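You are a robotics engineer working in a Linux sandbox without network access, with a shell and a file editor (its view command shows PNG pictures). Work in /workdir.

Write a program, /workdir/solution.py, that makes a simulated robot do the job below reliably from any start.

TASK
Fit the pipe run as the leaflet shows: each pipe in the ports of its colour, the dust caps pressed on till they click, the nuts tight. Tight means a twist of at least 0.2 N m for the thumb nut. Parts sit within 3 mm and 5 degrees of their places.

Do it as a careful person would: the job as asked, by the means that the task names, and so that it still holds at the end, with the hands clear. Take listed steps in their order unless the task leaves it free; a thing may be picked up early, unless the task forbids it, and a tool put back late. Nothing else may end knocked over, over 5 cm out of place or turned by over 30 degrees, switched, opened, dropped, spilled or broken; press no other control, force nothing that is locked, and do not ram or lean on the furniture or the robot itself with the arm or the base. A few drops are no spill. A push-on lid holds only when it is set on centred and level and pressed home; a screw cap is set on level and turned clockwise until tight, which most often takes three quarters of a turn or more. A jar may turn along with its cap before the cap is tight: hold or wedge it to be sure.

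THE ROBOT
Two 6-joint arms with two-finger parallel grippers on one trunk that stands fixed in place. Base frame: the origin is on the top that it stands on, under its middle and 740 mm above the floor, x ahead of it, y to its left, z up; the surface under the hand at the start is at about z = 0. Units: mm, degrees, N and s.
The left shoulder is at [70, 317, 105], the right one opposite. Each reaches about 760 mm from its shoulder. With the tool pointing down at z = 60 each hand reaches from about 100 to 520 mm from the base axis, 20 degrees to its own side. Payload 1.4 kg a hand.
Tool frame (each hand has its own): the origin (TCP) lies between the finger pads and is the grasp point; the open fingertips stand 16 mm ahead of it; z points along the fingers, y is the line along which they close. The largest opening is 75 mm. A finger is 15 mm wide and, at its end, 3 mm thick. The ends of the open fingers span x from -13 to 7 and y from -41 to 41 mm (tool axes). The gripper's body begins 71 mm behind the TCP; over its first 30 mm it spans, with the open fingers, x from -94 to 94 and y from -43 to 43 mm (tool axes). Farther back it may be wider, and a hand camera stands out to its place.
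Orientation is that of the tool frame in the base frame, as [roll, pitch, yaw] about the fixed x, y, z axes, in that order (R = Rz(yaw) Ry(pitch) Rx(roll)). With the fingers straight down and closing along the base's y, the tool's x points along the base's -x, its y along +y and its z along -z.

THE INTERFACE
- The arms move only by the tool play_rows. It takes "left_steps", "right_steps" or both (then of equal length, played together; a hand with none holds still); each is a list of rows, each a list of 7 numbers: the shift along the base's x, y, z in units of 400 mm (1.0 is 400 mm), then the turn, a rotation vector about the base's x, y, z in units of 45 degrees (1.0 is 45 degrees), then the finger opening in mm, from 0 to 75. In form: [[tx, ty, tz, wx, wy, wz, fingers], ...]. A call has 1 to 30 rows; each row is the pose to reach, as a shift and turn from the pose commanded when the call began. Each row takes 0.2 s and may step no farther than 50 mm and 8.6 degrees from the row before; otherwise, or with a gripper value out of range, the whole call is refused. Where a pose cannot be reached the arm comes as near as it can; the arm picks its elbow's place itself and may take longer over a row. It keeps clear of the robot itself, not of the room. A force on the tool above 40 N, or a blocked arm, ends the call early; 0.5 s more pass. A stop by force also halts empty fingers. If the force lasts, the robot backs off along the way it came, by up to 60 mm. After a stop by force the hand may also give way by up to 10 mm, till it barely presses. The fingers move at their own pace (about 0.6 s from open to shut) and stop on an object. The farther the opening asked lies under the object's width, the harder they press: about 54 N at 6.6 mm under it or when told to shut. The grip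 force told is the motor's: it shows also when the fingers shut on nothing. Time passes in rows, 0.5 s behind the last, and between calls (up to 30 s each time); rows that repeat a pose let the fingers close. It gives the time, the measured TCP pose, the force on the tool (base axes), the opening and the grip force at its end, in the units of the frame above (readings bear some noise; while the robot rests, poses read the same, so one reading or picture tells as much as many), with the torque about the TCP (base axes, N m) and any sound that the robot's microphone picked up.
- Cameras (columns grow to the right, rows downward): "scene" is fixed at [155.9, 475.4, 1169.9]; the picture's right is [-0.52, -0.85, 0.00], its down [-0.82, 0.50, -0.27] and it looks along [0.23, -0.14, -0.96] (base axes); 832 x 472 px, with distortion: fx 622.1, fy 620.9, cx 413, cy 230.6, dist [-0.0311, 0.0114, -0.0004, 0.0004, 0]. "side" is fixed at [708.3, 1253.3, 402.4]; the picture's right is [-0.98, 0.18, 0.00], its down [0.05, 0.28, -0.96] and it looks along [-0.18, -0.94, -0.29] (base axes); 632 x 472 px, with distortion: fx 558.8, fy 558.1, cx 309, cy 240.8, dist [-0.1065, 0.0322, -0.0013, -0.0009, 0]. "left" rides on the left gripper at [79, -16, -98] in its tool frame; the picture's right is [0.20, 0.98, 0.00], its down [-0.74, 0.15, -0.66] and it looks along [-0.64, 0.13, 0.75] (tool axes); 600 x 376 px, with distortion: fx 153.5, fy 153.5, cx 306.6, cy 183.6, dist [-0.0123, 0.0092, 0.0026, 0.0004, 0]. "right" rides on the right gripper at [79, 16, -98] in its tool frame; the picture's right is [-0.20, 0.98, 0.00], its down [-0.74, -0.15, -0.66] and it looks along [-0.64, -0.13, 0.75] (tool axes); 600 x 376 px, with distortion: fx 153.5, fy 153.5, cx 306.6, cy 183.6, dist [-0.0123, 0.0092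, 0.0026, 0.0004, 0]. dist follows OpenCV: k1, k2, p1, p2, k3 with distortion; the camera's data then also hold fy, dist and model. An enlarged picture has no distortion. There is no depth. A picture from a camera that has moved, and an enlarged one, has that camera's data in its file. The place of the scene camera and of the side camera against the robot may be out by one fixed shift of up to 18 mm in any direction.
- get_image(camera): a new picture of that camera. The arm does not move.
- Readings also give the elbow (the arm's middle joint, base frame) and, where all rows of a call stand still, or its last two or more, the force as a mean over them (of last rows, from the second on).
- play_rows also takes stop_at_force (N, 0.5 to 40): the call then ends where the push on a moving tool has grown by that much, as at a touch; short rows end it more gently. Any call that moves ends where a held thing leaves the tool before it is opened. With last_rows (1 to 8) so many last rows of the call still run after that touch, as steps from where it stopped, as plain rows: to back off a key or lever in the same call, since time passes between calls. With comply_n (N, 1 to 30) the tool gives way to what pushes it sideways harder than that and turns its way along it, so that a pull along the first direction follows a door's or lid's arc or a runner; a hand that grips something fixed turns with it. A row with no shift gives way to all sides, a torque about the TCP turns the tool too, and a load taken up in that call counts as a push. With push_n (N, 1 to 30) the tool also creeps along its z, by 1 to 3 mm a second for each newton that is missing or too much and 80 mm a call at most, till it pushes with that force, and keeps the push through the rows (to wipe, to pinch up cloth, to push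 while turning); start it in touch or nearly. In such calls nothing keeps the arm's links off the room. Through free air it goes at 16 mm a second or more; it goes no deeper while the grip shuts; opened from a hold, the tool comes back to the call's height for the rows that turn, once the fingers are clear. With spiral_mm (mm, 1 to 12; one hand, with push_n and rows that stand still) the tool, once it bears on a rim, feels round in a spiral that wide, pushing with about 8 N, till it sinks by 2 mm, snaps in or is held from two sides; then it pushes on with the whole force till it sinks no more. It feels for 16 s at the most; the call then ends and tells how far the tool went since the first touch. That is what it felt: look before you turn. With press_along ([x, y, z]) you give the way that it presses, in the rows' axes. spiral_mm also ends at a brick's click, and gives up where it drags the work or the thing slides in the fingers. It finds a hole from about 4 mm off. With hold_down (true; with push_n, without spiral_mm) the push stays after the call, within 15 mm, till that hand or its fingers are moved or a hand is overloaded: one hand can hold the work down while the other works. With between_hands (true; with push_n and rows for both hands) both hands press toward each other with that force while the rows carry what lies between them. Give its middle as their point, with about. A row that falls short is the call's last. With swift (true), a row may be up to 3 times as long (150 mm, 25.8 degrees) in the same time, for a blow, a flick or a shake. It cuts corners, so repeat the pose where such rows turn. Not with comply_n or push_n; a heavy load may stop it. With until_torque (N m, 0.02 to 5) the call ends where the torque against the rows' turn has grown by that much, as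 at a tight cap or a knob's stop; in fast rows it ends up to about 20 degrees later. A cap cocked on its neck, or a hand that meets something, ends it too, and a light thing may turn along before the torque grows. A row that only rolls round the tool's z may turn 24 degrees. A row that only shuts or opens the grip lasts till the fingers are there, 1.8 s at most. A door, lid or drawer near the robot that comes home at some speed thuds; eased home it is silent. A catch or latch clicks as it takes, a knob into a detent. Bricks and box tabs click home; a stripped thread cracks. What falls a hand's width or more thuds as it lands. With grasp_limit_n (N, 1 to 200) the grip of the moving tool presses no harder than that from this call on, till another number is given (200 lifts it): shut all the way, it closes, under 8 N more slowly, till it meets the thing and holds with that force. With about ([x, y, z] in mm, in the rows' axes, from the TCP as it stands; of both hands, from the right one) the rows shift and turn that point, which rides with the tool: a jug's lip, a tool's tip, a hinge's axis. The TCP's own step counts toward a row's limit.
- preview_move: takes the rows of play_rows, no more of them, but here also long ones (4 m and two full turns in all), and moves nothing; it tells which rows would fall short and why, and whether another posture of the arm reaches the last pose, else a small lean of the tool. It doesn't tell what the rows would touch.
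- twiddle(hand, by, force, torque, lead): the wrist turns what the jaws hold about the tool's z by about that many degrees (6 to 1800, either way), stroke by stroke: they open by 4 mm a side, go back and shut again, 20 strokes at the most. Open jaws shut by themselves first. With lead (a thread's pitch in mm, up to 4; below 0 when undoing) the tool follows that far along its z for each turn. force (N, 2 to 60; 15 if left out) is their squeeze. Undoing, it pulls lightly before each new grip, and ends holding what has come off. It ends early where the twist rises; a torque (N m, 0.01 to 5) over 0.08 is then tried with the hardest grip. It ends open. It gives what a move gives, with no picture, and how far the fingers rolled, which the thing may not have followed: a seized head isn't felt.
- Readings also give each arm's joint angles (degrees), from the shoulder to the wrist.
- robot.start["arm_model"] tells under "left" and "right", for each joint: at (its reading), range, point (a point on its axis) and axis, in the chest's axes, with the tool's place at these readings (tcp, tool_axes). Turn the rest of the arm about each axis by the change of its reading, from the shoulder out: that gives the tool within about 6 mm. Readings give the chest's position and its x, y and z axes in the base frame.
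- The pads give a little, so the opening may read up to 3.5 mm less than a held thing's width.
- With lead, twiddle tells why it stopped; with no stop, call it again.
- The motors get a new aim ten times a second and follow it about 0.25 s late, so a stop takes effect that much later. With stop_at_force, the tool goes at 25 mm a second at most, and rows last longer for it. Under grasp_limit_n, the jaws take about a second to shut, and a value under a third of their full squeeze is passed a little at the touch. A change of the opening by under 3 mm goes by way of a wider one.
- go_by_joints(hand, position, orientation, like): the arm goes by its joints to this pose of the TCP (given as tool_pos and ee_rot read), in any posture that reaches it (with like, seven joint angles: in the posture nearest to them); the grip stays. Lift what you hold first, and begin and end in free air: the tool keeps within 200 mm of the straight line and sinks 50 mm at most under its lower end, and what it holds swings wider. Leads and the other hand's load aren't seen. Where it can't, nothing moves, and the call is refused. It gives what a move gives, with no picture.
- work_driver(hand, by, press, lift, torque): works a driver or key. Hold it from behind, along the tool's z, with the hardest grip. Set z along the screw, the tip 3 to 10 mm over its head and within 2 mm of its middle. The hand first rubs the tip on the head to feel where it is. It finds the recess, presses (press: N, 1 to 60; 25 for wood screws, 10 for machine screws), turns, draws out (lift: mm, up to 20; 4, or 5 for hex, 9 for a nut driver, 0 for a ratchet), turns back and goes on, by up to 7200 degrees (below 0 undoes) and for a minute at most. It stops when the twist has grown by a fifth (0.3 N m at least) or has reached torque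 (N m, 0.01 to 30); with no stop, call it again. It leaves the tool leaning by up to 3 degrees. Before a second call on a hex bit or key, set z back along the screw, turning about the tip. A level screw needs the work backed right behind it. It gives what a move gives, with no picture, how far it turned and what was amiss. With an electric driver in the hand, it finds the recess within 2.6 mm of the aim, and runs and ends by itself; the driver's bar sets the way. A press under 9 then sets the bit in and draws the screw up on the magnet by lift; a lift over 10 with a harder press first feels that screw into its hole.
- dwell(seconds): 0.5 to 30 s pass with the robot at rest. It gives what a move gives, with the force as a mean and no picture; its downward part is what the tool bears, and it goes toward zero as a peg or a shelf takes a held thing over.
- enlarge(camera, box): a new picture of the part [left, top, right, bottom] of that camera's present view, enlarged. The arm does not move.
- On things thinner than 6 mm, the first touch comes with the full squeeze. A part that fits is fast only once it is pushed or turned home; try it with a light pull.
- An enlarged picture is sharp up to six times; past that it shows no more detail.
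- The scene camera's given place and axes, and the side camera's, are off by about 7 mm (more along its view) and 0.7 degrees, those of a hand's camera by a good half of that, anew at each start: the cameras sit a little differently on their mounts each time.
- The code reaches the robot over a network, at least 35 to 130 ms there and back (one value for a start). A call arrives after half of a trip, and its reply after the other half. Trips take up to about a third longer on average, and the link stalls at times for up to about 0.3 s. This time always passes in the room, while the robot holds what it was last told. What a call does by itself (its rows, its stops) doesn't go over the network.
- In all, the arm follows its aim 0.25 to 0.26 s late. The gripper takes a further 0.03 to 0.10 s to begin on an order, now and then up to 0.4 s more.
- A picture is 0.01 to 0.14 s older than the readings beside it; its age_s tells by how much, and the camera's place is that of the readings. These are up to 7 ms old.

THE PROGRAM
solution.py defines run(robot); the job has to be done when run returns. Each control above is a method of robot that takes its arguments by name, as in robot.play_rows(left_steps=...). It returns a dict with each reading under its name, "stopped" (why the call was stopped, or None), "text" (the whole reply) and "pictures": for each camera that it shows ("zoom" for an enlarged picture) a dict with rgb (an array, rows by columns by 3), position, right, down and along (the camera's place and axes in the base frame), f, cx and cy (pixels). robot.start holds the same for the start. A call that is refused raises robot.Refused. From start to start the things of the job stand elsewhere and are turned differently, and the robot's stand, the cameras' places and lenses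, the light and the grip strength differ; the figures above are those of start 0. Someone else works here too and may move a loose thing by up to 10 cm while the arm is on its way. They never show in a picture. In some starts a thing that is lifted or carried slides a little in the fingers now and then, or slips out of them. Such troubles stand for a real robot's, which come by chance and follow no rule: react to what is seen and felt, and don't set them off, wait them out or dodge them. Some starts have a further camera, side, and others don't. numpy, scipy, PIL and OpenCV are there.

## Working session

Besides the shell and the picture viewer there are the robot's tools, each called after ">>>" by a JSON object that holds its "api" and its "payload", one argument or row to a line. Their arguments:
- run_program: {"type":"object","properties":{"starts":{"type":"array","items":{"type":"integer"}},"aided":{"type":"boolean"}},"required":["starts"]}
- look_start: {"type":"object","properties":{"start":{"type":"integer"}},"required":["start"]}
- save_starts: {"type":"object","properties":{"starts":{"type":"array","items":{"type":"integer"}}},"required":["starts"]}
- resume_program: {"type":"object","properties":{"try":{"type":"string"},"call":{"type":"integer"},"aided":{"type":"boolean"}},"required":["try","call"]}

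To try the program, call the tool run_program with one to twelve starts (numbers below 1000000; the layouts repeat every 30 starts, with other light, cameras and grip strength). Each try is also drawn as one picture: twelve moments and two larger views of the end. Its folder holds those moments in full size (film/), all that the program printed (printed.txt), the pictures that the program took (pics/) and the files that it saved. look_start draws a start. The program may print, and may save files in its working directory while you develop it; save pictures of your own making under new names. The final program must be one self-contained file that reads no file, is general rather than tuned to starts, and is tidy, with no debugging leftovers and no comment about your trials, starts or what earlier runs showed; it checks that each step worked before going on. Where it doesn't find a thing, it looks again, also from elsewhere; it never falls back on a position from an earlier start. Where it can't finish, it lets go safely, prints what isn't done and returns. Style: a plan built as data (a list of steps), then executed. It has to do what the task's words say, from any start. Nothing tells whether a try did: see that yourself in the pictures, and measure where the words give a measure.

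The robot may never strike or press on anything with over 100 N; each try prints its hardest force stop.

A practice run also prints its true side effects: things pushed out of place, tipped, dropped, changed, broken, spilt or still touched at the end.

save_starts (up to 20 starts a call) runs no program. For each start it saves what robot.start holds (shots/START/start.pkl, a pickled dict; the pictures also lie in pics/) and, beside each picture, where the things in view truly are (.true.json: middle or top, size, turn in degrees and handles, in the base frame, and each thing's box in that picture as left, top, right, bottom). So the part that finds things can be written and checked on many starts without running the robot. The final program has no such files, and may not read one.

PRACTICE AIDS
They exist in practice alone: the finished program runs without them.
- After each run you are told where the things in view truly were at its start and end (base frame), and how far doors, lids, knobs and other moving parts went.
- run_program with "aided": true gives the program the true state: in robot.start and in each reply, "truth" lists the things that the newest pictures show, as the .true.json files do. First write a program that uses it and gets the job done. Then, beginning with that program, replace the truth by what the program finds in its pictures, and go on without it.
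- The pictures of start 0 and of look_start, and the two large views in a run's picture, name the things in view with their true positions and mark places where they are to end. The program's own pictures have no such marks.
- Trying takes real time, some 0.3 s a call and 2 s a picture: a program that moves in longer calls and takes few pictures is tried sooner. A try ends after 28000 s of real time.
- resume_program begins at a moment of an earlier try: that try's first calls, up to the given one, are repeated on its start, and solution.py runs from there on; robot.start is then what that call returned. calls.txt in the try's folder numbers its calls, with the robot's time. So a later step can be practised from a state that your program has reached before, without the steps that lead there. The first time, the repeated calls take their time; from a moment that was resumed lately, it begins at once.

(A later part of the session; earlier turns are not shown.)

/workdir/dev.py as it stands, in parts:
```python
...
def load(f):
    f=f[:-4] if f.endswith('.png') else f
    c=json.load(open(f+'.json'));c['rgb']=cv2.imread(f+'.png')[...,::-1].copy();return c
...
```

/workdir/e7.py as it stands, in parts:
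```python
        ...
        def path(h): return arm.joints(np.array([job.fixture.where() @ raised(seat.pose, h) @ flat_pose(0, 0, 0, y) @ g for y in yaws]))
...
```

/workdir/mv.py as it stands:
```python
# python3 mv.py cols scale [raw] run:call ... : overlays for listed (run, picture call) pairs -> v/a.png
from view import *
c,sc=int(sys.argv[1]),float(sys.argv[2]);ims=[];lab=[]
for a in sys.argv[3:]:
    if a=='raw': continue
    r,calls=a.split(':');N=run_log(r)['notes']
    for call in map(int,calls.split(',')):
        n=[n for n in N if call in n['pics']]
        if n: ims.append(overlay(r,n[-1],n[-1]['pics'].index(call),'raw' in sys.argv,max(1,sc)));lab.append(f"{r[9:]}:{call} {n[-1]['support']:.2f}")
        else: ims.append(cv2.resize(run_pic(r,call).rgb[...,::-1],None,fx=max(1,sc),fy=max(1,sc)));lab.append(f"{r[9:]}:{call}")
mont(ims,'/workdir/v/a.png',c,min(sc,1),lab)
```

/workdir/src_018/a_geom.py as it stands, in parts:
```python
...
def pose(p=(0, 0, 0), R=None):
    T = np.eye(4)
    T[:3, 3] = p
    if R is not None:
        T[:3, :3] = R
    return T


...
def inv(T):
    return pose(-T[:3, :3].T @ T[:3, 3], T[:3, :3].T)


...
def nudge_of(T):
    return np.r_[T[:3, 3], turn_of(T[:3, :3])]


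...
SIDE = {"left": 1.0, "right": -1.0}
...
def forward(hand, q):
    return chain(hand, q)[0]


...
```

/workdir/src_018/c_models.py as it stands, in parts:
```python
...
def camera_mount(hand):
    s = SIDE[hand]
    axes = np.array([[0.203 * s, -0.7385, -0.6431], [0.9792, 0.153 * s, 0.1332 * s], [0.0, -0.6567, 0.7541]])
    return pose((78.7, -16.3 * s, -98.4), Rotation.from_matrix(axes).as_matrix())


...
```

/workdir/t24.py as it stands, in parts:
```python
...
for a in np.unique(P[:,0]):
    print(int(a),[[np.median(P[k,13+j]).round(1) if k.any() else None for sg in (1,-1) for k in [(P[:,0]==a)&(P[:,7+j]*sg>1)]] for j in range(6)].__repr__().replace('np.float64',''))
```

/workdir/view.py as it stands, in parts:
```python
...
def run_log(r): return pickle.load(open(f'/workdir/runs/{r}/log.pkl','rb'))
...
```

```bash
cd /workdir && sed -n '88,130p' runs/018_start30/log.txt | cut -c1-200; echo ====; grep -n "" runs/018_start9/log.txt | sed -n '80,125p' | cut -c1-200
```

```text
[87 95s] step 9.26 miss [ 2.81  1.34 11.16] lag [-0.22  0.92  0.9   1.33  0.96  0.46] F [-8.4 -3.  -0.6] push -0.96
[88 96s] step 9.16 miss [ 1.89  0.9  10.09] lag [-0.22  1.27 -0.26  2.3   1.13  0.48] F [-6.6 -1.5 -0.2] push -0.09
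[89 98s] step 8.09 miss [-1.43 -0.36 10.19] lag [-0.22  1.3   0.26  1.55  0.93  0.45] F [-5.7 -1.  -0.8] push 0.00
[90 99s] step 8.19 miss [-1.51 -0.5   8.59] lag [-0.22  2.12 -1.19 -0.05 -0.77  0.32] F [-2.2 -0.4  1. ] push 2.06
[90 99s] ON RIM 0.00 0.00 [-1.51 -0.5   8.59]
[98 107s] hold across 0.20 sup 0.53 [ 1.4   0.09 -0.29  0.13 -0.62  0.01] 
[98 107s] correct l dust cap pic [98] ok sup 0.51 n 47 moved [ 0.1  0.  -0.   0.1  0.  -0. ] at [651. 399.  53.]
[99 107s] correct l base plate pic [99] ok sup 0.79 n 732 moved [-1.4  0.6  0.4 -0.   0.1  0.1] at [500. 337.   0.]
[100 109s] step 15.30 miss [ 2.24  0.66 15.98] lag [-0.19  0.78  0.72  0.99  0.9   0.53] F [0.8 0.7 1. ] push -1.33
[101 110s] step 15.30 miss [-0.49  0.   14.49] lag [-0.19 -1.25  0.42  0.92  0.78 -0.51] F [ 3.9  1.8 -0.4] push -6.41
[102 111s] step 14.49 miss [ 3.32  2.98 16.5 ] lag [-0.19 -0.59 -0.38  0.94 -0.64  0.52] F [7.7 1.9 0.7] push -4.72
[103 112s] step 15.30 miss [ 0.22 -0.17 13.05] lag [-0.19 -1.95  0.62  0.4   0.69  0.67] F [ 0.7  0.1 -2.6] push -8.14
[104 114s] step 11.05 miss [-0.98 -1.06  9.94] lag [-0.19  1.85 -1.53  1.29  0.72 -0.6 ] F [-4.6 -0.9  1. ] push 1.36
[105 115s] step 7.94 miss [0.79 0.41 7.87] lag [-0.18  1.58 -0.24 -0.64  0.46 -0.74] F [-2.8 -0.8  1. ] push 0.66
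[106 116s] step 5.87 miss [0.67 0.29 2.5 ] lag [-0.18  0.97  0.2   0.6   0.65 -0.36] F [-3.6 -0.8  1.3] push -0.86
[107 117s] press 5 [0.08 0.51 0.51] F [-5.4 -0.9  5.6] push 3.87 []
[108 119s] press 9 [-1.09  0.25 -2.07] F [-5.3 -0.4 10.1] push 5.34 ['heard: snap']
[112 123s] correct l base plate pic [112] NO sup 0.02 n 722 moved [ 0.4 -0.8 -0.5 -0.   0.  -0. ] at [498. 337.  -0.]
[113 123s] correct l dust cap pic [113] ok sup 0.38 n 74 moved [0.3 2.4 9.6 0.  0.9 0.1] at [648. 401.  44.]
[113 123s] SEATED dust cap [9.09]
[117 128s] grasp miss [-1.22  0.94 10.42] push 0.17
[118 130s] grasp miss [ -1.52   0.57 -11.52] push -3.26
[119 131s] grasp miss [ 8.45  2.36 27.2 ] push -2.07
[120 132s] grasp miss [ -2.02  -0.84 -13.57] push 1.64
[121 133s] grasp miss [ 0.59 -0.05  0.98] push -4.74
[122 134s] closed 16.50 54.30 off [ 0.98 -0.    0.42  0.    0.42  0.  ]
[123 136s] step 8.20 miss [ 0.54 -0.36  9.36] lag [-0.2   0.69  0.9   0.23  0.79 -0.74] F [-0.1  1.2  2.5] push -1.57
[124 137s] step 7.36 miss [-1.52 -2.03  7.36] lag [-0.18  0.36  1.83 -0.76  0.92 -0.72] F [-5.4 -2.9  0.8] push -2.39
[125 138s] step 5.36 miss [-0.51 -1.1   7.82] lag [-0.18  1.23  0.45 -1.02  0.49 -1.16] F [2.1 0.7 5.3] push -0.21
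[126 139s] step 5.82 miss [ 0.46 -0.42  7.61] lag [-0.18  1.86 -0.51 -0.47  0.66 -1.27] F [-7.4 -1.6  2.1] push 1.36
[127 140s] step 5.61 miss [-1.34 -1.6   8.15] lag [-0.18  0.75  2.45 -2.67  0.79 -1.24] F [ 0.1 -0.4  5.4] push -1.43
[128 141s] step 6.15 miss [-1.03 -1.46  8.05] lag [-0.18  1.22 -0.01 -2.86  0.57 -1.44] F [0.4 0.3 4.1] push -0.25
[129 143s] step 6.05 miss [ 0.39 -0.23 17.15] lag [-0.18  2.07  0.55 -3.36  0.57 -1.53] F [-6.3 -1.2  6.4] push 1.89
[130 144s] step 15.15 miss [-3.22 -3.21  7.57] lag [-0.18  2.06 -0.81 -0.78  0.76 -1.21] F [-6.1 -1.9  2.7] push 1.86
[131 145s] step 5.57 miss [-4.38 -4.03  6.54] lag [-0.18  1.11  1.85 -3.6  -0.46 -1.12] F [-1.9 -0.3  5.1] push -0.52
[133 147s] hold across 7.56 sup 0.51 [-3.19 -0.24 -6.9  -0.28 -0.73  0.03] SLID
[133 147s] correct l dust cap pic [133] ok sup 0.45 n 79 moved [ 1.   0.1 -0.8 -0.1  1.5  0. ] at [644. 399.  92.]
[133 147s] off plan [ 7.3  -1.04  5.93  0.3   0.12 -0.24] room [ 13.39 -99.  ] gap [ 3.72 11.12 47.29]
[133 147s] TROUBLE Trouble the dust cap sits badly in the fingers
[135 147s] hold across 0.56 sup 0.63 [ 4.18  0.99 -1.24  0.5  -3.38 -0.09] 
[135 147s] correct l dust cap pic [135] ok sup 0.46 n 76 moved [ 0.4  0.1 -0.2 -0.1 -0.1 -0. ] at [644. 399.  92.]
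[136 147s] hold across 0.38 sup 0.57 [-1.96 -0.09  1.13 -0.05 -1.64  0.  ] 
[136 147s] correct l dust cap pic [136] ok sup 0.41 n 74 moved [ 0.3  0.2 -0.1  0.1 -0.3 -0. ] at [645. 399.  91.]
====
80:[84 103s] identify r thumb nut pic [84] ok sup 0.58 n 72 moved [ 0.7 -1.1  0.6  0.1 -0.  -0. ] at [341. -71.   1.]
81:[84 103s] SNAP 0 dust cap
82:[84 103s] plan dust cap 0 direct left 5.84 first None
83:[84 103s] carry dust cap left 0 [0. 4. 0.] [ 0.63  0.   20.77] from [442.   2.  -0.] to [361. 275.  34.] tilt 0.02
84:[89 119s] correct l dust cap pic [89] ok sup 0.81 n 34 moved [ 1.2  5.1 -1.8  0.4  0.4 -0.2] at [443.   7.  -2.]
85:[91 120s] correct l dust cap pic [91] ok sup 0.76 n 66 moved [-1.4 -2.5  0.2  0.1 -0.1 -0. ] at [441.   2.   0.]
86:[93 122s] correct l dust cap pic [93] ok sup 0.73 n 70 moved [ 0.   0.8 -0.4  0.   0.1 -0. ] at [441.   2.  -0.]
87:[94 123s] grasp miss [-1.1   0.42  2.41] push 1.47
88:[95 124s] grasp miss [-1.23  0.52 -1.14] push 1.04
89:[96 126s] closed 16.90 60.40 off [ 0.15 -0.   -1.14  0.    0.07  0.  ]
90:[98 128s] hold across 0.84 sup 0.78 [ 0.71  0.23  0.39 -0.06 -1.96 -0.  ] 
91:[98 128s] correct l dust cap pic [98] ok sup 0.79 n 52 moved [ 0.8  0.3 -0.1 -0.1 -0.8 -0. ] at [442.   3.  28.]
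92:[98 128s] off plan [-0.42  0.28 -1.2   0.1  -0.62  0.01] room [26.35 19.73] gap [ 2.77 25.   36.81]
93:[102 133s] hold across 0.17 sup 0.85 [ 0.05  0.05  0.24 -0.11 -0.5   0.  ] 
94:[102 133s] correct l dust cap pic [102] ok sup 0.86 n 52 moved [-0.   0.   0.  -0.1 -0.1 -0. ] at [358. 276.  66.]
95:[103 133s] correct l base plate pic [103] ok sup 0.61 n 489 moved [ 1.2 -1.8  1.6 -0.5 -0.3 -0.1] at [299. 127.   2.]
96:[105 135s] hold across 0.07 sup 0.87 [-0.1  -0.05  0.06 -0.13  0.12 -0.  ] 
97:[105 135s] correct l dust cap pic [105] ok sup 0.86 n 53 moved [-0.  -0.   0.  -0.1  0.  -0. ] at [359. 277.  54.]
98:[106 135s] correct l base plate pic [106] ok sup 0.60 n 492 moved [-0.3 -0.3 -0.8 -0.   0.3 -0. ] at [300. 128.  -1.]
99:[107 137s] step 15.30 miss [ 0.57 -0.85 16.48] lag [ 0.28  1.41  0.35 -0.61  0.53  0.51] F [ 0.  -0.3  1.8] push 2.62
100:[108 138s] step 15.30 miss [-0.43  0.22 14.24] lag [ 0.28  1.25  0.26  0.53  0.37 -0.63] F [-0.7 -0.6  2.3] push 1.85
101:[109 139s] step 14.30 miss [-0.3   0.16 14.18] lag [ 0.27  0.47  0.26 -0.58  0.42 -0.37] F [-1.9 -0.6  0.9] push -2.00
102:[110 140s] step 12.18 miss [ 0.47 -0.55 13.42] lag [ 0.25  0.93  0.21 -0.41  0.48  0.55] F [-0.5 -0.7  1.7] push 0.25
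103:[111 141s] step 11.42 miss [-0.17  0.12 11.46] lag [ 0.25  0.94  0.18  0.49  0.37 -0.53] F [-2.6  0.  -0.3] push 0.31
104:[112 142s] step 9.46 miss [-0.13  0.06 10.34] lag [ 0.25  1.1   0.18 -0.57  0.37  0.56] F [-1.9 -0.1  1.8] push 1.08
105:[113 144s] step 8.34 miss [ 0.37 -0.13  8.17] lag [ 0.21  1.1   0.15 -0.46  0.37  0.64] F [-2.2 -0.2  2.1] push 1.05
106:[114 145s] step 6.17 miss [0.43 0.07 6.05] lag [ 0.18  1.06  0.18 -0.37  0.34  0.72] F [-1.8 -0.5  1.4] push 0.88
107:[115 146s] press 5 [1.28 1.36 0.09] F [ 0.6 -0.4  2.6] push 2.42 []
108:[116 148s] press 9 [ 1.83  1.15 -1.73] F [-1.2 -0.3  8.8] push 6.76 []
109:[117 149s] press 13 [ 2.04  1.08 -2.73] F [ 0.  -0.7 11.9] push 11.69 ['heard: snap']
110:[121 153s] correct l base plate pic [121] ok sup 0.57 n 503 moved [-0.2 -0.3  0.9 -0.  -0.1 -0.1] at [300. 128.   1.]
111:[122 153s] correct l dust cap pic [122] ok sup 0.80 n 71 moved [ 0.4 -0.2  0.6  0.2 -0.8 -0. ] at [360. 277.  35.]
112:[122 153s] SEATED dust cap [0.56]
113:[122 153s] SNAP 1 dust cap
114:[122 153s] plan dust cap 0 direct right 3.99 first None
115:[122 153s] carry dust cap right 0 [0. 0. 0.] [ 0.   0.  20.5] from [ 296. -417.   -0.] to [363. -19.  34.] tilt 0.01
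116:[127 167s] correct r dust cap pic [127] ok sup 0.77 n 43 moved [-1.6 -1.6 -0.2  0.1 -0.   0. ] at [ 294. -418.   -0.]
117:[129 169s] correct r dust cap pic [129] ok sup 0.81 n 54 moved [ 0.7  0.7 -0.5 -0.3 -0.  -0.1] at [ 295. -417.   -1.]
118:[130 170s] grasp miss [0.56 0.08 0.13] push -0.64
119:[131 172s] closed 16.80 59.70 off [ 0.43 -0.    0.13 -0.    0.07  0.  ]
120:[133 173s] hold across 0.16 sup 0.78 [ 0.3  -0.16 -0.25 -0.12  0.49  0.  ] 
121:[133 173s] correct r dust cap pic [133] ok sup 0.72 n 54 moved [ 0.3 -0.1 -0.1 -0.1  0.   0. ] at [ 295. -418.   27.]
122:[133 173s] off plan [ 0.2  -0.1   0.17  0.1   0.12 -0.  ] room [19.19 12.54] gap [ 4.13 25.   38.23]
123:[137 180s] hold across 0.21 sup 0.79 [ 0.04  0.11 -0.34  0.04  0.47  0.  ] 
124:[137 180s] correct r dust cap pic [137] ok sup 0.77 n 53 moved [ 0.  -0.  -0.  -0.   0.1  0. ] at [364. -19.  66.]
125:[138 180s] correct r base plate pic [138] ok sup 0.79 n 599 moved [ 1.5 -0.1 -0.7 -0.8 -0.4  0. ] at [300. 127.  -1.]
```

```bash
cd /workdir && cat t32.py; python3 t32.py 018_start9 115 121 | cut -c1-230; python3 t32.py 018_start30 107 122 | cut -c1-230; python3 mv.py 3 0.8 018_start30:99,112,113
```

```text
import pickle,sys,numpy as np
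np.set_printoptions(precision=1,suppress=True,linewidth=200)
r=sys.argv[1];a,b=int(sys.argv[2]),int(sys.argv[3])
L=pickle.load(open(f'runs/{r}/log.pkl','rb'))
for p in L['plays']:
    if a<=p['call']<=b:
        t=[l for l in p['text'].splitlines() if not l.startswith(('left_','right_','t:','chest'))]
        print(p['call'],p['t'],p['h'][0],p['T'][:3,3],'w',p['width'],p['squeeze'],'F',p['force'],'lag',p['aim']-p['q'],t)
115 146.2 l [360.9 278.3  53.7] w 16.9 60.2 F [ 0.6 -0.4  2.6] lag [ 0.   1.4  0.4  0.1  1.2 -0. ] ["left joints allow a turn about the tool's z of: [170.0, -70.0]"]
116 147.6 l [361.4 278.6  51.9] w 16.9 59.5 F [-1.2 -0.3  8.8] lag [ 0.   2.3  1.8 -1.2  2.5  0. ] ["left joints allow a turn about the tool's z of: [170.0, -70.0]"]
117 148.9 l [361.6 278.7  50.9] w 16.9 59.9 F [ 0.  -0.7 11.9] lag [ 0.   3.3  2.3 -1.7  3.5  0. ] ["left joints allow a turn about the tool's z of: [170.0, -70.0]", 'heard: snap']
118 150.3 l [361.1 278.1  52.8] w 16.9 60.1 F [-0.9 -0.8  1.9] lag [ 0.   0.   0.1 -0.4  0.2  0. ] ["left joints allow a turn about the tool's z of: [170.0, -70.0]", 'heard: pop']
119 151.7 l [361.2 278.1  53.2] w 26.9 0.1 F [3.1 0.  0.8] lag [ 0.   0.1  0.1 -0.4  0.2  0. ] ["left joints allow a turn about the tool's z of: [170.0, -70.0]"]
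120 153.2 l [362.7 279.8  81.8] w 26.9 0.1 F [-0.4 -0.7 -2.7] lag [ 0.5 -0.9 -1.2  0.6  0.2 -0.4] ["left joints allow a turn about the tool's z of: [170.0, -70.0]"]
107 117.3 l [640.7 401.9  56.5] w 16.9 53.9 F [-5.4 -0.9  5.6] lag [ 0.   2.9  1.8  1.5  1.7 -0.3] ["left joints allow a turn about the tool's z of: [90.0, -10.0]"]
108 118.6 l [639.8 402.1  54. ] w 16.9 53.7 F [-5.3 -0.4 10.1] lag [ 0.   3.5  4.7  0.8  2.7 -0.4] ["left joints allow a turn about the tool's z of: [90.0, -10.0]", 'heard: snap']
109 120.1 l [640.2 401.4  53.4] w 16.9 54.1 F [-0.2 -1.3  0.2] lag [ 0.  -0.8  1.  -0.5  0.3  0. ] ["left joints allow a turn about the tool's z of: [90.0, 0.0]"]
110 121.5 l [641.2 401.7  54.9] w 26.6 0.3 F [3.4 0.4 0.4] lag [ 0.  -1.   1.6 -0.7  0.3  0. ] ["left joints allow a turn about the tool's z of: [90.0, 0.0]"]
111 122.8 l [624.9 408.6  71.4] w 26.6 0.1 F [ 4.   0.1 -0.8] lag [ 0.6 -2.   0.6  0.7 -1.2 -0.7] ["left joints allow a turn about the tool's z of: [90.0, -10.0]"]
114 124.4 l [623.7 406.6  69. ] w 26.6 0.1 F [-4.2 -1.3 -2.4] lag [-0.6  1.4 -3.5  0.9 -0.6 -0.7] ["left joints allow a turn about the tool's z of: [90.0, -10.0]"]
115 125.6 l [627.4 407.7  71.8] w 26.6 0.0 F [-0.1 -0.1 -2.9] lag [-0.3 -2.4 -0.1 -1.4 -1.  -0.7] ["left joints allow a turn about the tool's z of: [90.0, -10.0]"]
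116 126.8 l [629.8 406.8  80.4] w 26.6 0.0 F [ 0.3  0.3 -1.7] lag [-0.2 -2.3 -0.4 -1.2 -1.1  0.2] ["left joints allow a turn about the tool's z of: [90.0, -10.0]"]
117 128.3 l [639.5 402.9  75.4] w 26.6 0.0 F [-0.5  1.3  3. ] lag [-0.5  1.4  0.9 -0.6  0.5  0.4] ["left joints allow a turn about the tool's z of: [90.0, 0.0]"]
118 129.5 l [639.5 402.6  53.6] w 26.6 0.0 F [1.6 1.1 1. ] lag [-0.3  0.   1.  -1.  -0.9  0.3] ["left joints allow a turn about the tool's z of: [90.0, 0.0]"]
119 130.7 l [648.8 404.2  91.9] w 26.6 0.1 F [-3.8 -1.   1.1] lag [-0.3  0.5  1.9  0.2 -0.9  0.5] ["left joints allow a turn about the tool's z of: [10.0, 0.0]"]
120 131.8 l [639.  401.2  51.6] w 26.9 0.1 F [6.1 1.8 1.2] lag [-0.3  2.  -4.5  3.3  0.7  0.7] ["left joints allow a turn about the tool's z of: [90.0, 0.0]"]
121 133.0 l [641.4 401.9  66. ] w 26.9 0.0 F [ 5.4  1.1 -0.9] lag [-0.3 -0.6 -1.9  0.3  0.5 -0.8] ["left joints allow a turn about the tool's z of: [90.0, 0.0]"]
122 134.4 l [641.6 400.8  67.1] w 16.5 54.3 F [3.8 0.7 0.7] lag [-0.2 -1.5  0.2 -0.9  0.6 -0.6] ["left joints allow a turn about the tool's z of: [90.0, 0.0]"]
```

View /workdir/v/a.png

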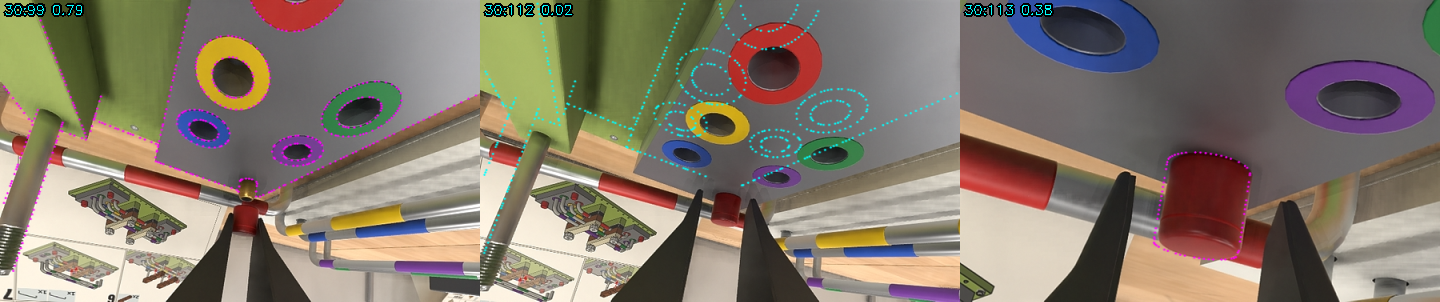

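```bash
cd /workdir && cat src/y_dbg.py | head -100; cat src/a_geom.py | sed -n '60,164p'
```

```text
# ---------------------------------------------------------------- development only
import pickle, time, base64, zlib, traceback
np.set_printoptions(precision=2, suppress=True, linewidth=220)
DBG = dict(calls=0, pics=0, t=0.0, notes=[], lines=[], plays=[], exams=[], traces=[], snaps={}, truth={}, wall=time.time())


class Counted:
    def __init__(self, robot):
        self._robot, self.start, self.Refused = robot, robot.start, robot.Refused

    def __getattr__(self, name):
        def call(**k):
            DBG["calls"] += 1
            r = getattr(self._robot, name)(**k)
            DBG["t"] = r.get("t", DBG["t"])
            if name == "enlarge" and r.get("truth"): DBG["truth"][DBG["calls"]] = r["truth"]
            return r
        return call


def dbg(*a):
    def f(x):
        if isinstance(x, (float, np.floating)): return f"{x:.2f}"
        if isinstance(x, tuple): return "(" + " ".join(map(f, x)) + ")"
        return str(x)
    DBG["lines"].append(f"[{DBG['calls']} {DBG['t']:.0f}s] " + " ".join(map(f, a)))


def dbg_play(arm, reply):
    DBG["plays"].append(dict(call=DBG["calls"], h=arm.hand, t=reply["t"], aim=arm.aim.copy(), q=arm.q.copy(), force=arm.force, moment=reply.get(arm.hand + "_moment"), width=arm.width,
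                             squeeze=arm.squeeze, text=reply["text"], T=arm.where()))


def dbg_picture(picture):
    DBG["pics"] += 1
    picture.index, picture.call = DBG["pics"], DBG["calls"]


def dbg_fit(tag, job, arm, thing, pictures, fit, seen, guess=None):
    guess = thing.where() if guess is None else guess
    dbg(tag, arm.hand[0], thing.kind.name, "pic", [p.call for p in pictures], "ok" if seen else "NO", "sup", fit.support, "n", int(fit.count), "moved", nudge_of(inv(guess) @ fit.pose).round(1),
        "at", fit.pose[:3, 3].round())
    DBG["notes"].append(dict(tag=tag, call=DBG["calls"], h=arm.hand, kind=thing.kind.name, pics=[p.call for p in pictures], camera=arm.camera(), guess=guess, pose=fit.pose, seen=seen,
                             support=fit.support, count=fit.count, width=arm.width, tool=arm.where(), q=arm.q.copy(), gain=arm.gain, spread=getattr(fit, "spread", None),
                             others=[(t.kind.name, t.where()) for t in job.scene.things if t is not thing]))


def dbg_examine(job, thing, traces, at, radius, fit):
    dbg("examine", thing.kind.name, at.round(), "pics", [t.picture.call for t in traces], *(("NONE",) if fit is None else ("sup", fit.support, "n", int(fit.count), "mid", place(fit.pose, thing.kind.middle).round(1), "tilt", tilt_of(fit.pose), "yaw", yaw_of(fit.pose), "flat", settled(thing.kind, fit.pose)[1])))
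    DBG["exams"].append(dict(call=DBG["calls"], kind=thing.kind.name, at=at, radius=radius, pose=fit and fit.pose, support=fit and fit.support, views=[t.saved for t in traces]))


def dbg_trace(job, arm, trace):
    trace.saved = dict(call=trace.picture.call, camera=trace.camera, gain=arm.gain, hand=arm.hand, arms=[(a.q.copy(), a.terms.copy(), a.width) for a in job.arms],
                       things=[(t.kind.name, t.where()) for t in job.scene.things], kind=trace.kind.name)
    DBG["traces"].append(trace.saved)
    return trace


def all_kinds():
    return {k.name: k for k in list(KINDS.values()) + [FIXTURE, TRAY, LEAFLET, ROOM]}


class Saver(pickle.Pickler):
    def persistent_id(self, o):
        if isinstance(o, Kind): return "K" + o.name
        if isinstance(o, Counted): return "R"
        if isinstance(o, np.random.Generator): return "G"
        if isinstance(o, Picture): return "P" + zlib.compress(pickle.dumps({k: v for k, v in vars(o).items() if k not in ("rgb", "features", "slopes")})).hex()
        if isinstance(o, type) and o.__name__ in globals() and globals()[o.__name__] is o and hasattr(o, "__dict__") and o.__module__ == Kind.__module__: return "C" + o.__name__


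def dbg_snap(job, label):
    import io
    b = io.BytesIO(); Saver(b, 2).dump(job)
    DBG["snaps"][DBG["calls"]] = (label, zlib.compress(b.getvalue()))
    dbg("SNAP", label)
    dbg_save()


def dbg_load(data, robot):
    import io

    class Loader(pickle.Unpickler):
        def persistent_load(self, k):
            if k[0] == "K": return all_kinds()[k[1:]]
            if k[0] == "G": return np.random.default_rng(1)
            if k[0] == "C": return globals()[k[1:]]
            if k[0] == "P":
                p = Picture.__new__(Picture); vars(p).update(pickle.loads(zlib.decompress(bytes.fromhex(k[1:])))); p.rgb = np.zeros((376, 600, 3), np.uint8); return p
            return robot
    return Loader(io.BytesIO(zlib.decompress(data))).load()


def dbg_save():
    open("log.txt", "w").write("\n".join(DBG["lines"]) + "\n")
    pickle.dump({k: DBG[k] for k in ("notes", "plays", "snaps", "exams", "traces", "truth")}, open("log.pkl", "wb"))

def shifted(T, by):
    """The pose moved in the frame that it is given in."""
    return pose(by) @ T


def backed(T, by):
    """The tool's pose, or each of a stack of them, drawn back along its fingers."""
    return T @ pose((0, 0, -by))


def raised(T, by):
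    return shifted(T, by * UP)


def yaw_of(T):
    return np.degrees(np.arctan2(T[1, 0], T[0, 0]))


def tilt_of(T):
    return np.degrees(np.arccos(np.clip(T[2, 2], -1, 1)))


def wrap(angle, period=360.0):
    return (angle + period / 2) % period - period / 2


# ---------------------------------------------------------------- the arms' kinematics

SIDE = {"left": 1.0, "right": -1.0}
UPPER_ARM, FOREARM, FOREARM_BEND, WRIST_LINK = 264.0, 252.24, 13.76, 74.0
SHOULDER_OUT, SHOULDER_UP, MOTOR_OUT = 20.0, 105.0, 58.0
TCP_FROM_WRIST = np.array([44.0, 0.0, 166.3])
TOOL_DOWN = np.diag([-1.0, 1.0, -1.0])
JOINT_LOW = np.array([-148.0, -88.0, 2.0, -88.0, -88.0, -118.0])
JOINT_HIGH = np.array([148.0, 118.0, 175.0, 88.0, 88.0, 118.0])


def arm_foot(hand):
    return np.array([60.0, 300.0 * SIDE[hand], 0.0])


def joints_of(hand, reading):
    """Six joint angles with the same sense for both arms."""
    a, s = reading, -SIDE[hand]
    return np.array([s * a[0], a[1], a[3], a[4], s * (90.0 - a[5]), -s * a[6]])


def chain(hand, q):
    """The tool's pose, and each joint's place and axis."""
    R = turn((0, 0, q[0]))
    side = R[:, 1]
    shoulder = arm_foot(hand) + R @ (SHOULDER_OUT, 0.0, SHOULDER_UP)
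    elbow = shoulder + R @ turn((0, q[1], 0)) @ (0.0, 0.0, UPPER_ARM)
    knuckle = elbow + R @ turn((0, q[1] + q[2] - FOREARM_BEND, 0)) @ (0.0, 0.0, FOREARM)
    R = R @ turn((0, q[1] + q[2] + q[3] - 180.0, 0))
    wrist = knuckle - WRIST_LINK * R[:, 2]
    swing = R[:, 0]
    R = R @ turn((q[4], 0, 0))
    roll = R[:, 2]
    R = R @ turn((0, 0, q[5])) @ TOOL_DOWN
    places = np.array([arm_foot(hand), shoulder, elbow, knuckle, wrist, wrist])
    return pose(wrist + R @ TCP_FROM_WRIST, R), places, np.array([UP, side, side, side, swing, roll])


def forward(hand, q):
    return chain(hand, q)[0]


def inverse(hand, T):
    """Joint angles for one tool pose or a stack of them, elbow up; not a number where the arm is too short."""
    R = T[..., :3, :3] @ TOOL_DOWN
    w = T[..., :3, 3] - T[..., :3, :3] @ TCP_FROM_WRIST - arm_foot(hand)
    base = np.arctan2(w[..., 1], w[..., 0])
    c, s = np.cos(base)[..., None], np.sin(base)[..., None]
    ahead, side = c * R[..., 0, :] + s * R[..., 1, :], c * R[..., 1, :] - s * R[..., 0, :]
    swing, roll = np.arcsin(np.clip(-side[..., 2], -1, 1)), np.arctan2(side[..., 0], side[..., 1])
    pitch = np.arctan2(ahead[..., 2], R[..., 2, 2])
    out = np.hypot(w[..., 0], w[..., 1]) + WRIST_LINK * np.sin(pitch) - SHOULDER_OUT
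    up = w[..., 2] + WRIST_LINK * np.cos(pitch) - SHOULDER_UP
    cosine = (out ** 2 + up ** 2 - UPPER_ARM ** 2 - FOREARM ** 2) / (2 * UPPER_ARM * FOREARM)
    bend = np.arccos(np.where(np.abs(cosine) > 1, np.nan, cosine))
    lean = np.arctan2(out, up) - np.arctan2(FOREARM * np.sin(bend), UPPER_ARM + FOREARM * cosine)
    elbow = bend + np.radians(FOREARM_BEND)
    return np.degrees(np.stack([base, lean, elbow, pitch + np.pi - lean - elbow, swing, roll], -1))


def joint_room(q):
    """Degrees left to the nearest limit, a straight elbow or a wrist swung right over; -99 where out of reach."""
    return np.nan_to_num(np.minimum(q - JOINT_LOW - (0, 0, 20, 0, 10, 0), JOINT_HIGH - q - (0, 0, 0, 0, 10, 0)).min(-1), nan=-99)


def weight_torques(q):
    """About what the arm's own weight loads each joint with, in N m."""
    lean, forearm = np.radians(q[..., 1]), np.radians(q[..., 1] + q[..., 2] - FOREARM_BEND)
    pitch, swing = np.radians(q[..., 1] + q[..., 2] + q[..., 3] - 180), np.radians(q[..., 4])
    wrist = -(1.0 + 0.6 * np.cos(swing)) * np.sin(pitch)
    elbow = wrist + 5.1 * np.sin(forearm)
    return np.stack([0 * lean, elbow + 7.9 * np.sin(lean), elbow, wrist, -0.6 * np.sin(swing) * np.cos(pitch), 0 * lean], -1)


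def jacobian(hand, q):
    """Shift (mm) and turn (degrees) of the tool, in base axes, for one degree of each joint."""
    T, places, axes = chain(hand, q)
    return np.vstack([np.radians(np.cross(axes, T[:3, 3] - places)).T, axes.T])
```

```bash
cd /workdir && ls runs/018_start30/ runs/018_start30/pics | head -14; cat runs/018_start30/pics/*112*.json | head -c 900; echo; cat view.py | head -40; python3 - <<'E'
import pickle,numpy as np
np.set_printoptions(precision=1,suppress=True,linewidth=200)
for p in pickle.load(open('runs/018_start30/log.pkl','rb'))['plays']:
    if 98<=p['call']<=122: print(p['call'],p['q'],p['aim'],[l for l in p['text'].splitlines() if l.startswith('left_joint')])
E
```

```text
runs/018_start30/:
calls.txt
film
film.png
log.pkl
log.txt
pics
printed.txt
solution.py

runs/018_start30/pics:
000_left.json
000_left.png
000_right.json
{"position": [450.1, 150.5, 206.7], "right": [-0.9536, 0.2953, -0.0587], "down": [0.0851, 0.4515, 0.8882], "along": [0.2889, 0.842, -0.4556], "f": 189.0, "cx": 256.8, "cy": 227.5, "age_s": 0.016}{"position": [450.2, 150.6, 205.9], "right": [-0.9535, 0.2957, -0.0585], "down": [0.0855, 0.4515, 0.8882], "along": [0.289, 0.8419, -0.4557], "f": 873.3, "cx": 300.6, "cy": 337.9, "age_s": 0.019}
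# python3 view.py rundir [filter words...] : overlays of logged fits -> v/a.png ; options c=cols s=scale n=from:to raw
from dev import *
def run_log(r): return pickle.load(open(f'/workdir/runs/{r}/log.pkl','rb'))
def run_pic(r,call):
    F=sorted(glob.glob(f'/workdir/runs/{r}/pics/*_zoom.png'),key=lambda f:int(os.path.basename(f).split('_')[0]))
    C=[int(l.split()[0]) for l in open(f'/workdir/runs/{r}/calls.txt') if 'enlarge' in l]
    return Picture(load(F[C.index(call)-len(C)]))
def overlay(r,n,k=0,raw=False,scale=1):
    p=run_pic(r,n['pics'][k]);K=all_kinds();solids=gripper_solids(n['width']) if n['kind']=='fingers' else K[n['kind']].solids
    others=[(K[a].solids,T) for a,T in n['others'] if a!='room']+([] if n['kind']=='fingers' else [(gripper_solids(n['width']),n['tool'])])
    if raw: return cv2.resize(p.rgb[...,::-1],None,fx=scale,fy=scale,interpolation=cv2.INTER_CUBIC)
    return draw(p,n['camera'],solids,n['pose'],others,scale,col=(255,0,255) if n['seen'] else (255,255,0),spacing=7)
if __name__=='__main__':
    r=sys.argv[1];o=dict(a.split('=') for a in sys.argv[2:] if '=' in a);w=[a for a in sys.argv[2:] if '=' not in a and a!='raw']
    lo,hi=map(int,o.get('n','0:99999').split(':'))
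    N=[n for n in run_log(r)['notes'] if lo<=n['call']<=hi and all(any(y in n['tag']+' '+n['kind']+(' ok' if n['seen'] else ' NO') for y in x.split('|')) for x in w)][:int(o.get('m',24))]
    sc=float(o.get('s',0.6));ims=[];lab=[]
    for n in N:
        for k in range(len(n['pics'])):
            ims.append(overlay(r,n,k,'raw' in sys.argv,max(1,sc)));lab.append(f"{n['pics'][k]} {n['kind']} {n['support']:.2f}")
    mont(ims,'/workdir/v/a.png',int(o.get('c',4)),min(sc,1),lab);print(len(ims))
100 [ 14.6  64.1  23.2  63.2 -24.4 -28.2] [ 14.4  64.9  24.   64.2 -23.5 -27.7] ['left_joint angles: [-14.5, 64.2, 0.0, 23.2, 63.3, 65.7, -28.2]']
101 [ 14.6  64.1  23.3  63.9 -24.  -28.2] [ 14.4  62.9  23.7  64.8 -23.2 -28.8] ['left_joint angles: [-14.4, 64.0, 0.0, 23.5, 63.8, 66.1, -28.3]']
102 [ 14.6  63.7  24.1  62.2 -24.  -28.2] [ 14.4  63.1  23.7  63.2 -24.6 -27.7] ['left_joint angles: [-14.4, 63.6, 0.0, 24.2, 62.1, 65.9, -28.2]']
103 [ 14.6  64.4  23.1  63.8 -24.  -27.7] [ 14.4  62.4  23.7  64.2 -23.3 -27. ] ['left_joint angles: [-14.4, 64.4, 0.0, 23.1, 63.8, 66.0, -27.6]']
104 [ 14.6  63.7  25.1  62.9 -24.  -27.7] [ 14.4  65.5  23.5  64.2 -23.2 -28.3] ['left_joint angles: [-14.4, 63.7, 0.0, 25.0, 62.9, 66.1, -27.7]']
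105 [ 14.6  64.2  24.6  62.6 -24.  -27.8] [ 14.4  65.8  24.4  61.9 -23.5 -28.6] ['left_joint angles: [-14.4, 64.2, 0.0, 24.7, 62.4, 66.1, -27.9]']
106 [ 14.6  65.   24.1  62.7 -24.  -27.9] [ 14.4  66.   24.4  63.3 -23.3 -28.2] ['left_joint angles: [-14.4, 65.1, 0.0, 24.0, 62.9, 66.1, -27.9]']
107 [ 14.6  65.2  24.2  62.8 -23.8 -27.9] [ 14.6  68.   26.   64.2 -22.1 -28.1] ['left_joint angles: [-14.5, 65.2, 0.0, 24.2, 62.8, 66.3, -27.9]']
108 [ 14.6  66.3  22.2  64.1 -23.6 -27.9] [ 14.6  69.8  26.9  64.9 -21.  -28.3] ['left_joint angles: [-14.5, 66.3, 0.0, 22.3, 64.1, 66.5, -28.0]']
109 [ 14.6  67.   21.1  64.7 -23.9 -27.9] [ 14.6  66.2  22.1  64.1 -23.6 -27.9] ['left_joint angles: [-14.6, 67.0, 0.0, 21.1, 64.7, 66.0, -28.0]']
110 [ 14.6  67.2  20.5  64.8 -23.9 -27.9] [ 14.6  66.2  22.1  64.1 -23.6 -27.9] ['left_joint angles: [-14.6, 67.2, 0.0, 20.5, 64.8, 66.1, -28.0]']
111 [ 15.6  60.6  29.1  63.8 -24.1 -28.9] [ 16.2  58.7  29.7  64.6 -25.3 -29.7] ['left_joint angles: [-15.8, 60.6, 0.0, 29.1, 63.8, 65.8, -29.0]']
114 [ 15.6  60.8  29.1  64.2 -24.2 -29.3] [ 15.   62.2  25.7  65.  -24.8 -30. ] ['left_joint angles: [-15.4, 60.9, 0.0, 29.0, 64.3, 65.7, -29.4]']
115 [ 15.6  61.   28.5  63.6 -24.2 -29.5] [ 15.3  58.6  28.4  62.2 -25.2 -30.2] ['left_joint angles: [-15.4, 61.0, 0.0, 28.4, 63.6, 65.7, -29.5]']
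116 [ 15.5  60.   28.8  62.9 -24.4 -29.1] [ 15.3  57.8  28.4  61.7 -25.5 -28.8] ['left_joint angles: [-15.3, 60.0, 0.0, 28.8, 62.9, 65.5, -29.0]']
117 [ 14.7  65.9  18.5  66.7 -23.6 -28.4] [ 14.2  67.2  19.4  66.  -23.1 -28. ] ['left_joint angles: [-14.5, 65.9, 0.0, 18.5, 66.7, 66.5, -28.4]']
118 [ 14.7  68.4  18.   66.5 -23.6 -28.2] [ 14.4  68.4  19.   65.6 -24.5 -27.9] ['left_joint angles: [-14.5, 68.4, 0.0, 18.0, 66.5, 66.4, -28.2]']
119 [ 14.7  65.5  16.6  65.2 -23.9 -28.2] [ 14.4  66.   18.5  65.5 -24.9 -27.7] ['left_joint angles: [-14.5, 65.5, 0.0, 16.6, 65.2, 66.0, -28.1]']
120 [ 14.7  66.8  21.6  64.6 -23.9 -27.9] [ 14.4  68.8  17.1  67.9 -23.2 -27.3] ['left_joint angles: [-14.5, 66.9, 0.0, 21.6, 64.6, 66.0, -27.9]']
121 [ 14.7  64.8  22.8  63.5 -23.9 -27.9] [ 14.4  64.3  20.9  63.9 -23.5 -28.8] ['left_joint angles: [-14.5, 64.8, 0.0, 22.8, 63.5, 66.0, -28.0]']
122 [ 14.6  65.7  20.7  64.8 -24.1 -28.1] [ 14.4  64.3  20.9  63.9 -23.5 -28.8] ['left_joint angles: [-14.4, 65.7, 0.0, 20.9, 64.7, 65.8, -28.2]']
```

```bash
cd /workdir && sed -n '1,75p' src/b_vision.py; grep -n "enlarge" mock.py e2.py e3.py p1.py 2>/dev/null | head -5; sed -n '108,116p' runs/018_start30/calls.txt | cut -c1-150; ls runs/018_start30/pics | sed -n '20,26p'
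```

```text
# ---------------------------------------------------------------- pictures

TABLE_RGB = np.array([196.0, 154.0, 112.0])


def colour_features(rgb):
    """Lightness and two opponent colours, in which contrast depends little on the light."""
    root = np.log(np.asarray(rgb, np.float32) + np.float32(25.0))
    r, g, b = root[..., 0], root[..., 1], root[..., 2]
    return np.stack([(r + g + b) / 3, 1.5 * (r - g), 1.2 * ((r + g) / 2 - b)], -1).astype(np.float32)


def likeness(rgb, colour):
    """How nearly each pixel has this colour, from 0 to 1. A colour far from the bench's counts in shade and glare too."""
    features, colour, best = colour_features(rgb), np.asarray(colour, float), 0.0
    vivid = np.ptp(colour) > 70 and np.linalg.norm((colour_features(colour) - colour_features(TABLE_RGB))[1:]) > 0.5
    for shade in (colour, 0.55 * colour, 0.8 * colour + 60) if vivid else (colour,):
        wanted = colour_features(shade)
        chroma = min(0.075 + 0.2 * np.linalg.norm(wanted[1:]), 0.5 * np.linalg.norm((wanted - colour_features(TABLE_RGB))[1:]))
        off = (features - wanted) / np.float32([0.27, chroma, chroma])
        best = np.maximum(best, np.exp(-0.25 * (off ** 2).sum(-1) ** 2))
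    return best


class Picture:
    def __init__(self, data):
        self.rgb = np.asarray(data["rgb"])
        self.size = np.array(self.rgb.shape[1::-1])
        self.focal = np.array([data["f"], data.get("fy", data["f"])])
        self.centre = np.array([data["cx"], data["cy"]]) - 0.5
        self.dist = np.asarray(data.get("dist", np.zeros(5)), float)
        axes = np.array([data["right"], data["down"], data["along"]]).T
        self.given = pose(data["position"], Rotation.from_matrix(axes).as_matrix())
        self.features = colour_features(self.rgb)
        self.slopes = {}

    def pixels(self, points):
        """Pixels of points in the camera's frame; far outside for those out of view."""
        depth = points[..., 2]
        x, y = points[..., 0] / np.maximum(depth, 1e-3), points[..., 1] / np.maximum(depth, 1e-3)
        r2 = x * x + y * y
        if self.dist.any():
            k1, k2, p1, p2, k3 = self.dist
            s = np.minimum(r2, 7.0)
            gain = 1 + s * (k1 + s * (k2 + s * k3))
            x, y = x * gain + 2 * p1 * x * y + p2 * (s + 2 * x * x), y * gain + p1 * (s + 2 * y * y) + 2 * p2 * x * y
        uv = np.stack([x, y], -1) * self.focal + self.centre
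        return np.where(((depth > 1) & (r2 < 9))[..., None], uv, -1e4)

    def rays(self, uv):
        K = np.array([[self.focal[0], 0, self.centre[0]], [0, self.focal[1], self.centre[1]], [0, 0, 1]])
        xy = cv2.undistortPoints(np.asarray(uv, float).reshape(-1, 1, 2), K, self.dist).reshape(-1, 2)
        return np.c_[xy, np.ones(len(xy))]

    def inside(self, uv, margin=2.0):
        return ((uv >= margin) & (uv <= self.size - 1 - margin)).all(-1)

    def white_gain(self):
        """The gain that gives the bench's wood its usual colour, or None where too little of it shows."""
        rgb = self.rgb[::4, ::4].reshape(-1, 3) + 1.0
        warm, deep = rgb[:, 0] / rgb[:, 1], rgb[:, 1] / rgb[:, 2]
        wood = (warm > 1.12) & (warm < 1.48) & (deep > 1.18) & (deep < 1.7) & (rgb[:, 0] > 90)
        return TABLE_RGB / np.median(rgb[wood], 0) if wood.mean() > 0.12 else None

    def uncovered(self, camera, scene):
        """A mask of the pixels on which none of a list of (solids, pose) shows."""
        mask = np.ones(self.rgb.shape[:2], np.float32)
        for solids, T in scene:
            view = inv(camera) @ T
            for solid in solids:
                uv = self.pixels(place(view, solid.outline(inv(view)[:3, 3])[0]))
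                uv = uv[uv[:, 0] > -9e3]
                if len(uv) > 2:
mock.py:28:    def enlarge(s,camera,box): return dict(pictures={'zoom':s.start['pictures'][camera]})
e3.py:15:        return robot.enlarge(camera=cam,box=[int(u-w),int(v-w*.57),int(u+w),int(v+w*.57)])
e3.py:25:        log.append((g,r['right_grip_width'],robot.enlarge(camera=h,box=[210,120,410,246])['pictures']['zoom']))
108 118.6 s play_rows
109 120.1 s play_rows
110 121.5 s play_rows
111 122.8 s play_rows
112 122.9 s enlarge
113 123.2 s enlarge
114 124.4 s play_rows
115 125.6 s play_rows
116 126.8 s play_rows
020_zoom.png
021_zoom.json
021_zoom.png
027_zoom.json
027_zoom.png
028_zoom.json
028_zoom.png
```

```bash
cd /workdir && grep -n "given" src/*.py | head; cat > t61.py <<'E'
# how far the picture's own camera place is from that of the last play's readings
from view import *
import json
for r in sys.argv[1:]:
    L=run_log(r);F=sorted(glob.glob(f'/workdir/runs/{r}/pics/*_zoom.json'),key=lambda f:int(os.path.basename(f).split('_')[0]))
    C=[int(l.split()[0]) for l in open(f'/workdir/runs/{r}/calls.txt') if 'enlarge' in l];F=dict(zip(C,F[-len(C):]))
    out={h:[] for h in SIDE}
    for n in L['notes']:
        d=json.load(open(F[n['pics'][0]]));G=pose(d['position'],Rotation.from_matrix(np.array([d['right'],d['down'],d['along']]).T).as_matrix())
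        out[n['h']].append((n['pics'][0],nudge_of(inv(forward(n['h'],n['q'])@camera_mount(n['h']))@G),n['q'][2],n['support']))
    for h,o in out.items():
        if o:
            A=np.array([x[1] for x in o]);A-=np.median(A,0);d=np.linalg.norm(A[:,:3],axis=1)
            print(r,h,len(o),'pct50/90/99',np.percentile(d,[50,90,99]).round(1),[(o[i][0],round(d[i],1),round(o[i][2]),round(o[i][3],2)) for i in np.argsort(-d)[:4]])
E
python3 t61.py 018_start30 018_start0 018_start9 018_start2 018_start19 017_start3 2>&1 | sed 's/np.float64//g'
```

```text
src/a_geom.py:62:    """The pose moved in the frame that it is given in."""
src/b_vision.py:35:        self.given = pose(data["position"], Rotation.from_matrix(axes).as_matrix())
src/b_vision.py:378:    """Turns a nudge in the frame T into the same motion as a nudge in the frame that T is given in."""
src/c_models.py:199:        """A spread given in that level frame, as one in the frame of the thing, whose spin is of no account if it is round."""
src/d_world.py:24:    """Its pose is given in its parent: an arm's tool, another thing, or the bench for None.
src/d_world.py:102:        """The whole robot as a list of (solids, pose), with this arm at the readings q if they are given."""
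src/e_space.py:7:# From the most careful to the boldest: the berth given to the arms' feet, and how much less than usual to what is by the fingers.
src/e_space.py:13:    """Boxes and cylinders, from a list of (solids, pose, the berth that they are to be given)."""
018_start30 left 253 pct50/90/99 [1.2 2.  3.8] [(135, (4.9), 16, (0.46)), (113, (4.8), 29, (0.38)), (136, (4.6), 16, (0.41)), (921, (3.0), 40, (0.71))]
018_start30 right 2 pct50/90/99 [0.1 0.1 0.1] [(10, (0.1), 110, (0.85)), (12, (0.1), 110, (0.84))]
018_start0 left 206 pct50/90/99 [1.1 2.  2.6] [(558, (2.8), 48, (0.74)), (526, (2.7), 61, (0.63)), (525, (2.6), 61, (0.68)), (166, (2.6), 47, (0.68))]
018_start0 right 10 pct50/90/99 [0.8 1.  1.3] [(947, (1.3), 84, (0.63)), (802, (0.9), 85, (0.44)), (1007, (0.9), 85, (0.69)), (871, (0.8), 84, (0.69))]
018_start9 left 164 pct50/90/99 [1.1 1.7 2.2] [(91, (2.4), 52, (0.76)), (242, (2.3), 49, (0.01)), (1007, (2.2), 79, (0.61)), (1006, (2.1), 79, (0.56))]
018_start9 right 97 pct50/90/99 [1.  1.9 2.2] [(138, (2.3), 68, (0.79)), (657, (2.2), 50, (0.75)), (137, (2.1), 68, (0.77)), (140, (2.1), 71, (0.8))]
Traceback (most recent call last):
  File "/workdir/t61.py", line 9, in <module>
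    d=json.load(open(F[n['pics'][0]]));G=pose(d['position'],Rotation.from_matrix(np.array([d['right'],d['down'],d['along']]).T).as_matrix())
                     ~^^^^^^^^^^^^^^
KeyError: 1077
```

```bash
cd /workdir && cat > t61.py <<'E'
# how far the picture's own camera place is from that of the last play's readings
from view import *
import json,re
def reading(text,h):
    g=lambda k:json.loads(re.search(h+'_'+k+r': (\[.*?\])',text).group(1))
    return pose(g('tool_pos'),Rotation.from_euler('xyz',g('ee_rot'),degrees=True).as_matrix())
for r in sys.argv[1:]:
    L=run_log(r);F=sorted(glob.glob(f'/workdir/runs/{r}/pics/*_zoom.json'),key=lambda f:int(os.path.basename(f).split('_')[0]))
    calls=[l.split() for l in open(f'/workdir/runs/{r}/calls.txt')]
    C=[int(l[0]) for l in calls if 'enlarge' in l];F=dict(zip(C,F[-len(C):]))
    out={h:[] for h in SIDE}
    for n in L['notes']:
        c=n['pics'][0]
        if c not in F: continue
        d=json.load(open(F[c]));G=pose(d['position'],Rotation.from_matrix(np.array([d['right'],d['down'],d['along']]).T).as_matrix())
        p=[p for p in L['plays'] if p['call']<c and p['h']==n['h']][-1]
        out[n['h']].append((c,nudge_of(inv(reading(p['text'],n['h'])@camera_mount(n['h']))@G),n['q'][2],n['support']))
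    for h,o in out.items():
        if o:
            A=np.array([x[1] for x in o]);A-=np.median(A,0);d=np.linalg.norm(A[:,:3],axis=1)
            print(r,h,len(o),'pct50/90/99',np.percentile(d,[50,90,99]).round(1),[(o[i][0],round(d[i],1),round(o[i][2]),round(o[i][3],2)) for i in np.argsort(-d)[:4]])
E
python3 t61.py 018_start30 018_start0 018_start9 018_start19 018_start11 018_start12 017_start3 2>&1 | sed 's/np.float64//g'
```

```text
018_start30 left 253 pct50/90/99 [0.6 1.  3.8] [(135, (5.2), 16, (0.46)), (136, (5.0), 16, (0.41)), (113, (4.8), 29, (0.38)), (921, (2.9), 40, (0.71))]
018_start30 right 2 pct50/90/99 [0.1 0.1 0.1] [(10, (0.1), 110, (0.85)), (12, (0.1), 110, (0.84))]
018_start0 left 206 pct50/90/99 [0.7 1.1 1.4] [(617, (2.3), 50, (0.74)), (748, (1.4), 77, (0.62)), (552, (1.4), 68, (0.59)), (564, (1.4), 44, (0.68))]
018_start0 right 10 pct50/90/99 [0.7 1.  1.1] [(12, (1.1), 110, (0.83)), (10, (1.0), 110, (0.83)), (953, (0.7), 86, (0.67)), (802, (0.7), 85, (0.44))]
018_start9 left 164 pct50/90/99 [0.5 1.  1.2] [(880, (1.4), 93, (0.52)), (47, (1.2), 85, (0.71)), (54, (1.2), 85, (0.76)), (512, (1.2), 109, (0.64))]
018_start9 right 97 pct50/90/99 [0.5 0.8 1.2] [(657, (1.2), 50, (0.75)), (60, (1.2), 85, (0.89)), (59, (1.2), 85, (0.71)), (634, (1.0), 29, (0.74))]
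018_start19 left 150 pct50/90/99 [0.7 1.5 1.7] [(18, (1.9), 85, (0.74)), (1035, (1.7), 104, (0.67)), (36, (1.6), 84, (0.78)), (35, (1.6), 84, (0.75))]
018_start19 right 85 pct50/90/99 [0.4 0.8 1.2] [(1012, (1.3), 49, (0.65)), (883, (1.1), 53, (0.54)), (1009, (1.1), 46, (0.68)), (66, (1.0), 85, (0.34))]
018_start11 left 245 pct50/90/99 [0.6 1.1 1.4] [(191, (1.7), 137, (0.66)), (35, (1.5), 85, (0.78)), (36, (1.5), 85, (0.8)), (46, (1.4), 85, (0.82))]
018_start11 right 2 pct50/90/99 [0.2 0.2 0.2] [(10, (0.2), 110, (0.84)), (12, (0.2), 110, (0.87))]
018_start12 left 155 pct50/90/99 [0.7 1.2 1.6] [(453, (1.6), 118, (0.67)), (452, (1.6), 118, (0.69)), (77, (1.5), 84, (0.84)), (72, (1.5), 84, (0.74))]
018_start12 right 87 pct50/90/99 [0.7 1.4 2.7] [(732, (3.0), 49, (0.52)), (965, (2.6), 50, (0.5)), (964, (2.4), 50, (0.61)), (731, (2.2), 49, (0.67))]
017_start3 left 85 pct50/90/99 [0.5 1.6 2.2] [(48, (2.2), 84, (0.07)), (47, (2.2), 84, (0.02)), (541, (2.0), 45, (0.68)), (46, (2.0), 84, (0.85))]
017_start3 right 173 pct50/90/99 [0.5 1.1 1.5] [(36, (1.6), 85, (0.86)), (37, (1.6), 85, (0.85)), (32, (1.5), 85, (0.43)), (35, (1.5), 85, (0.86))]
```

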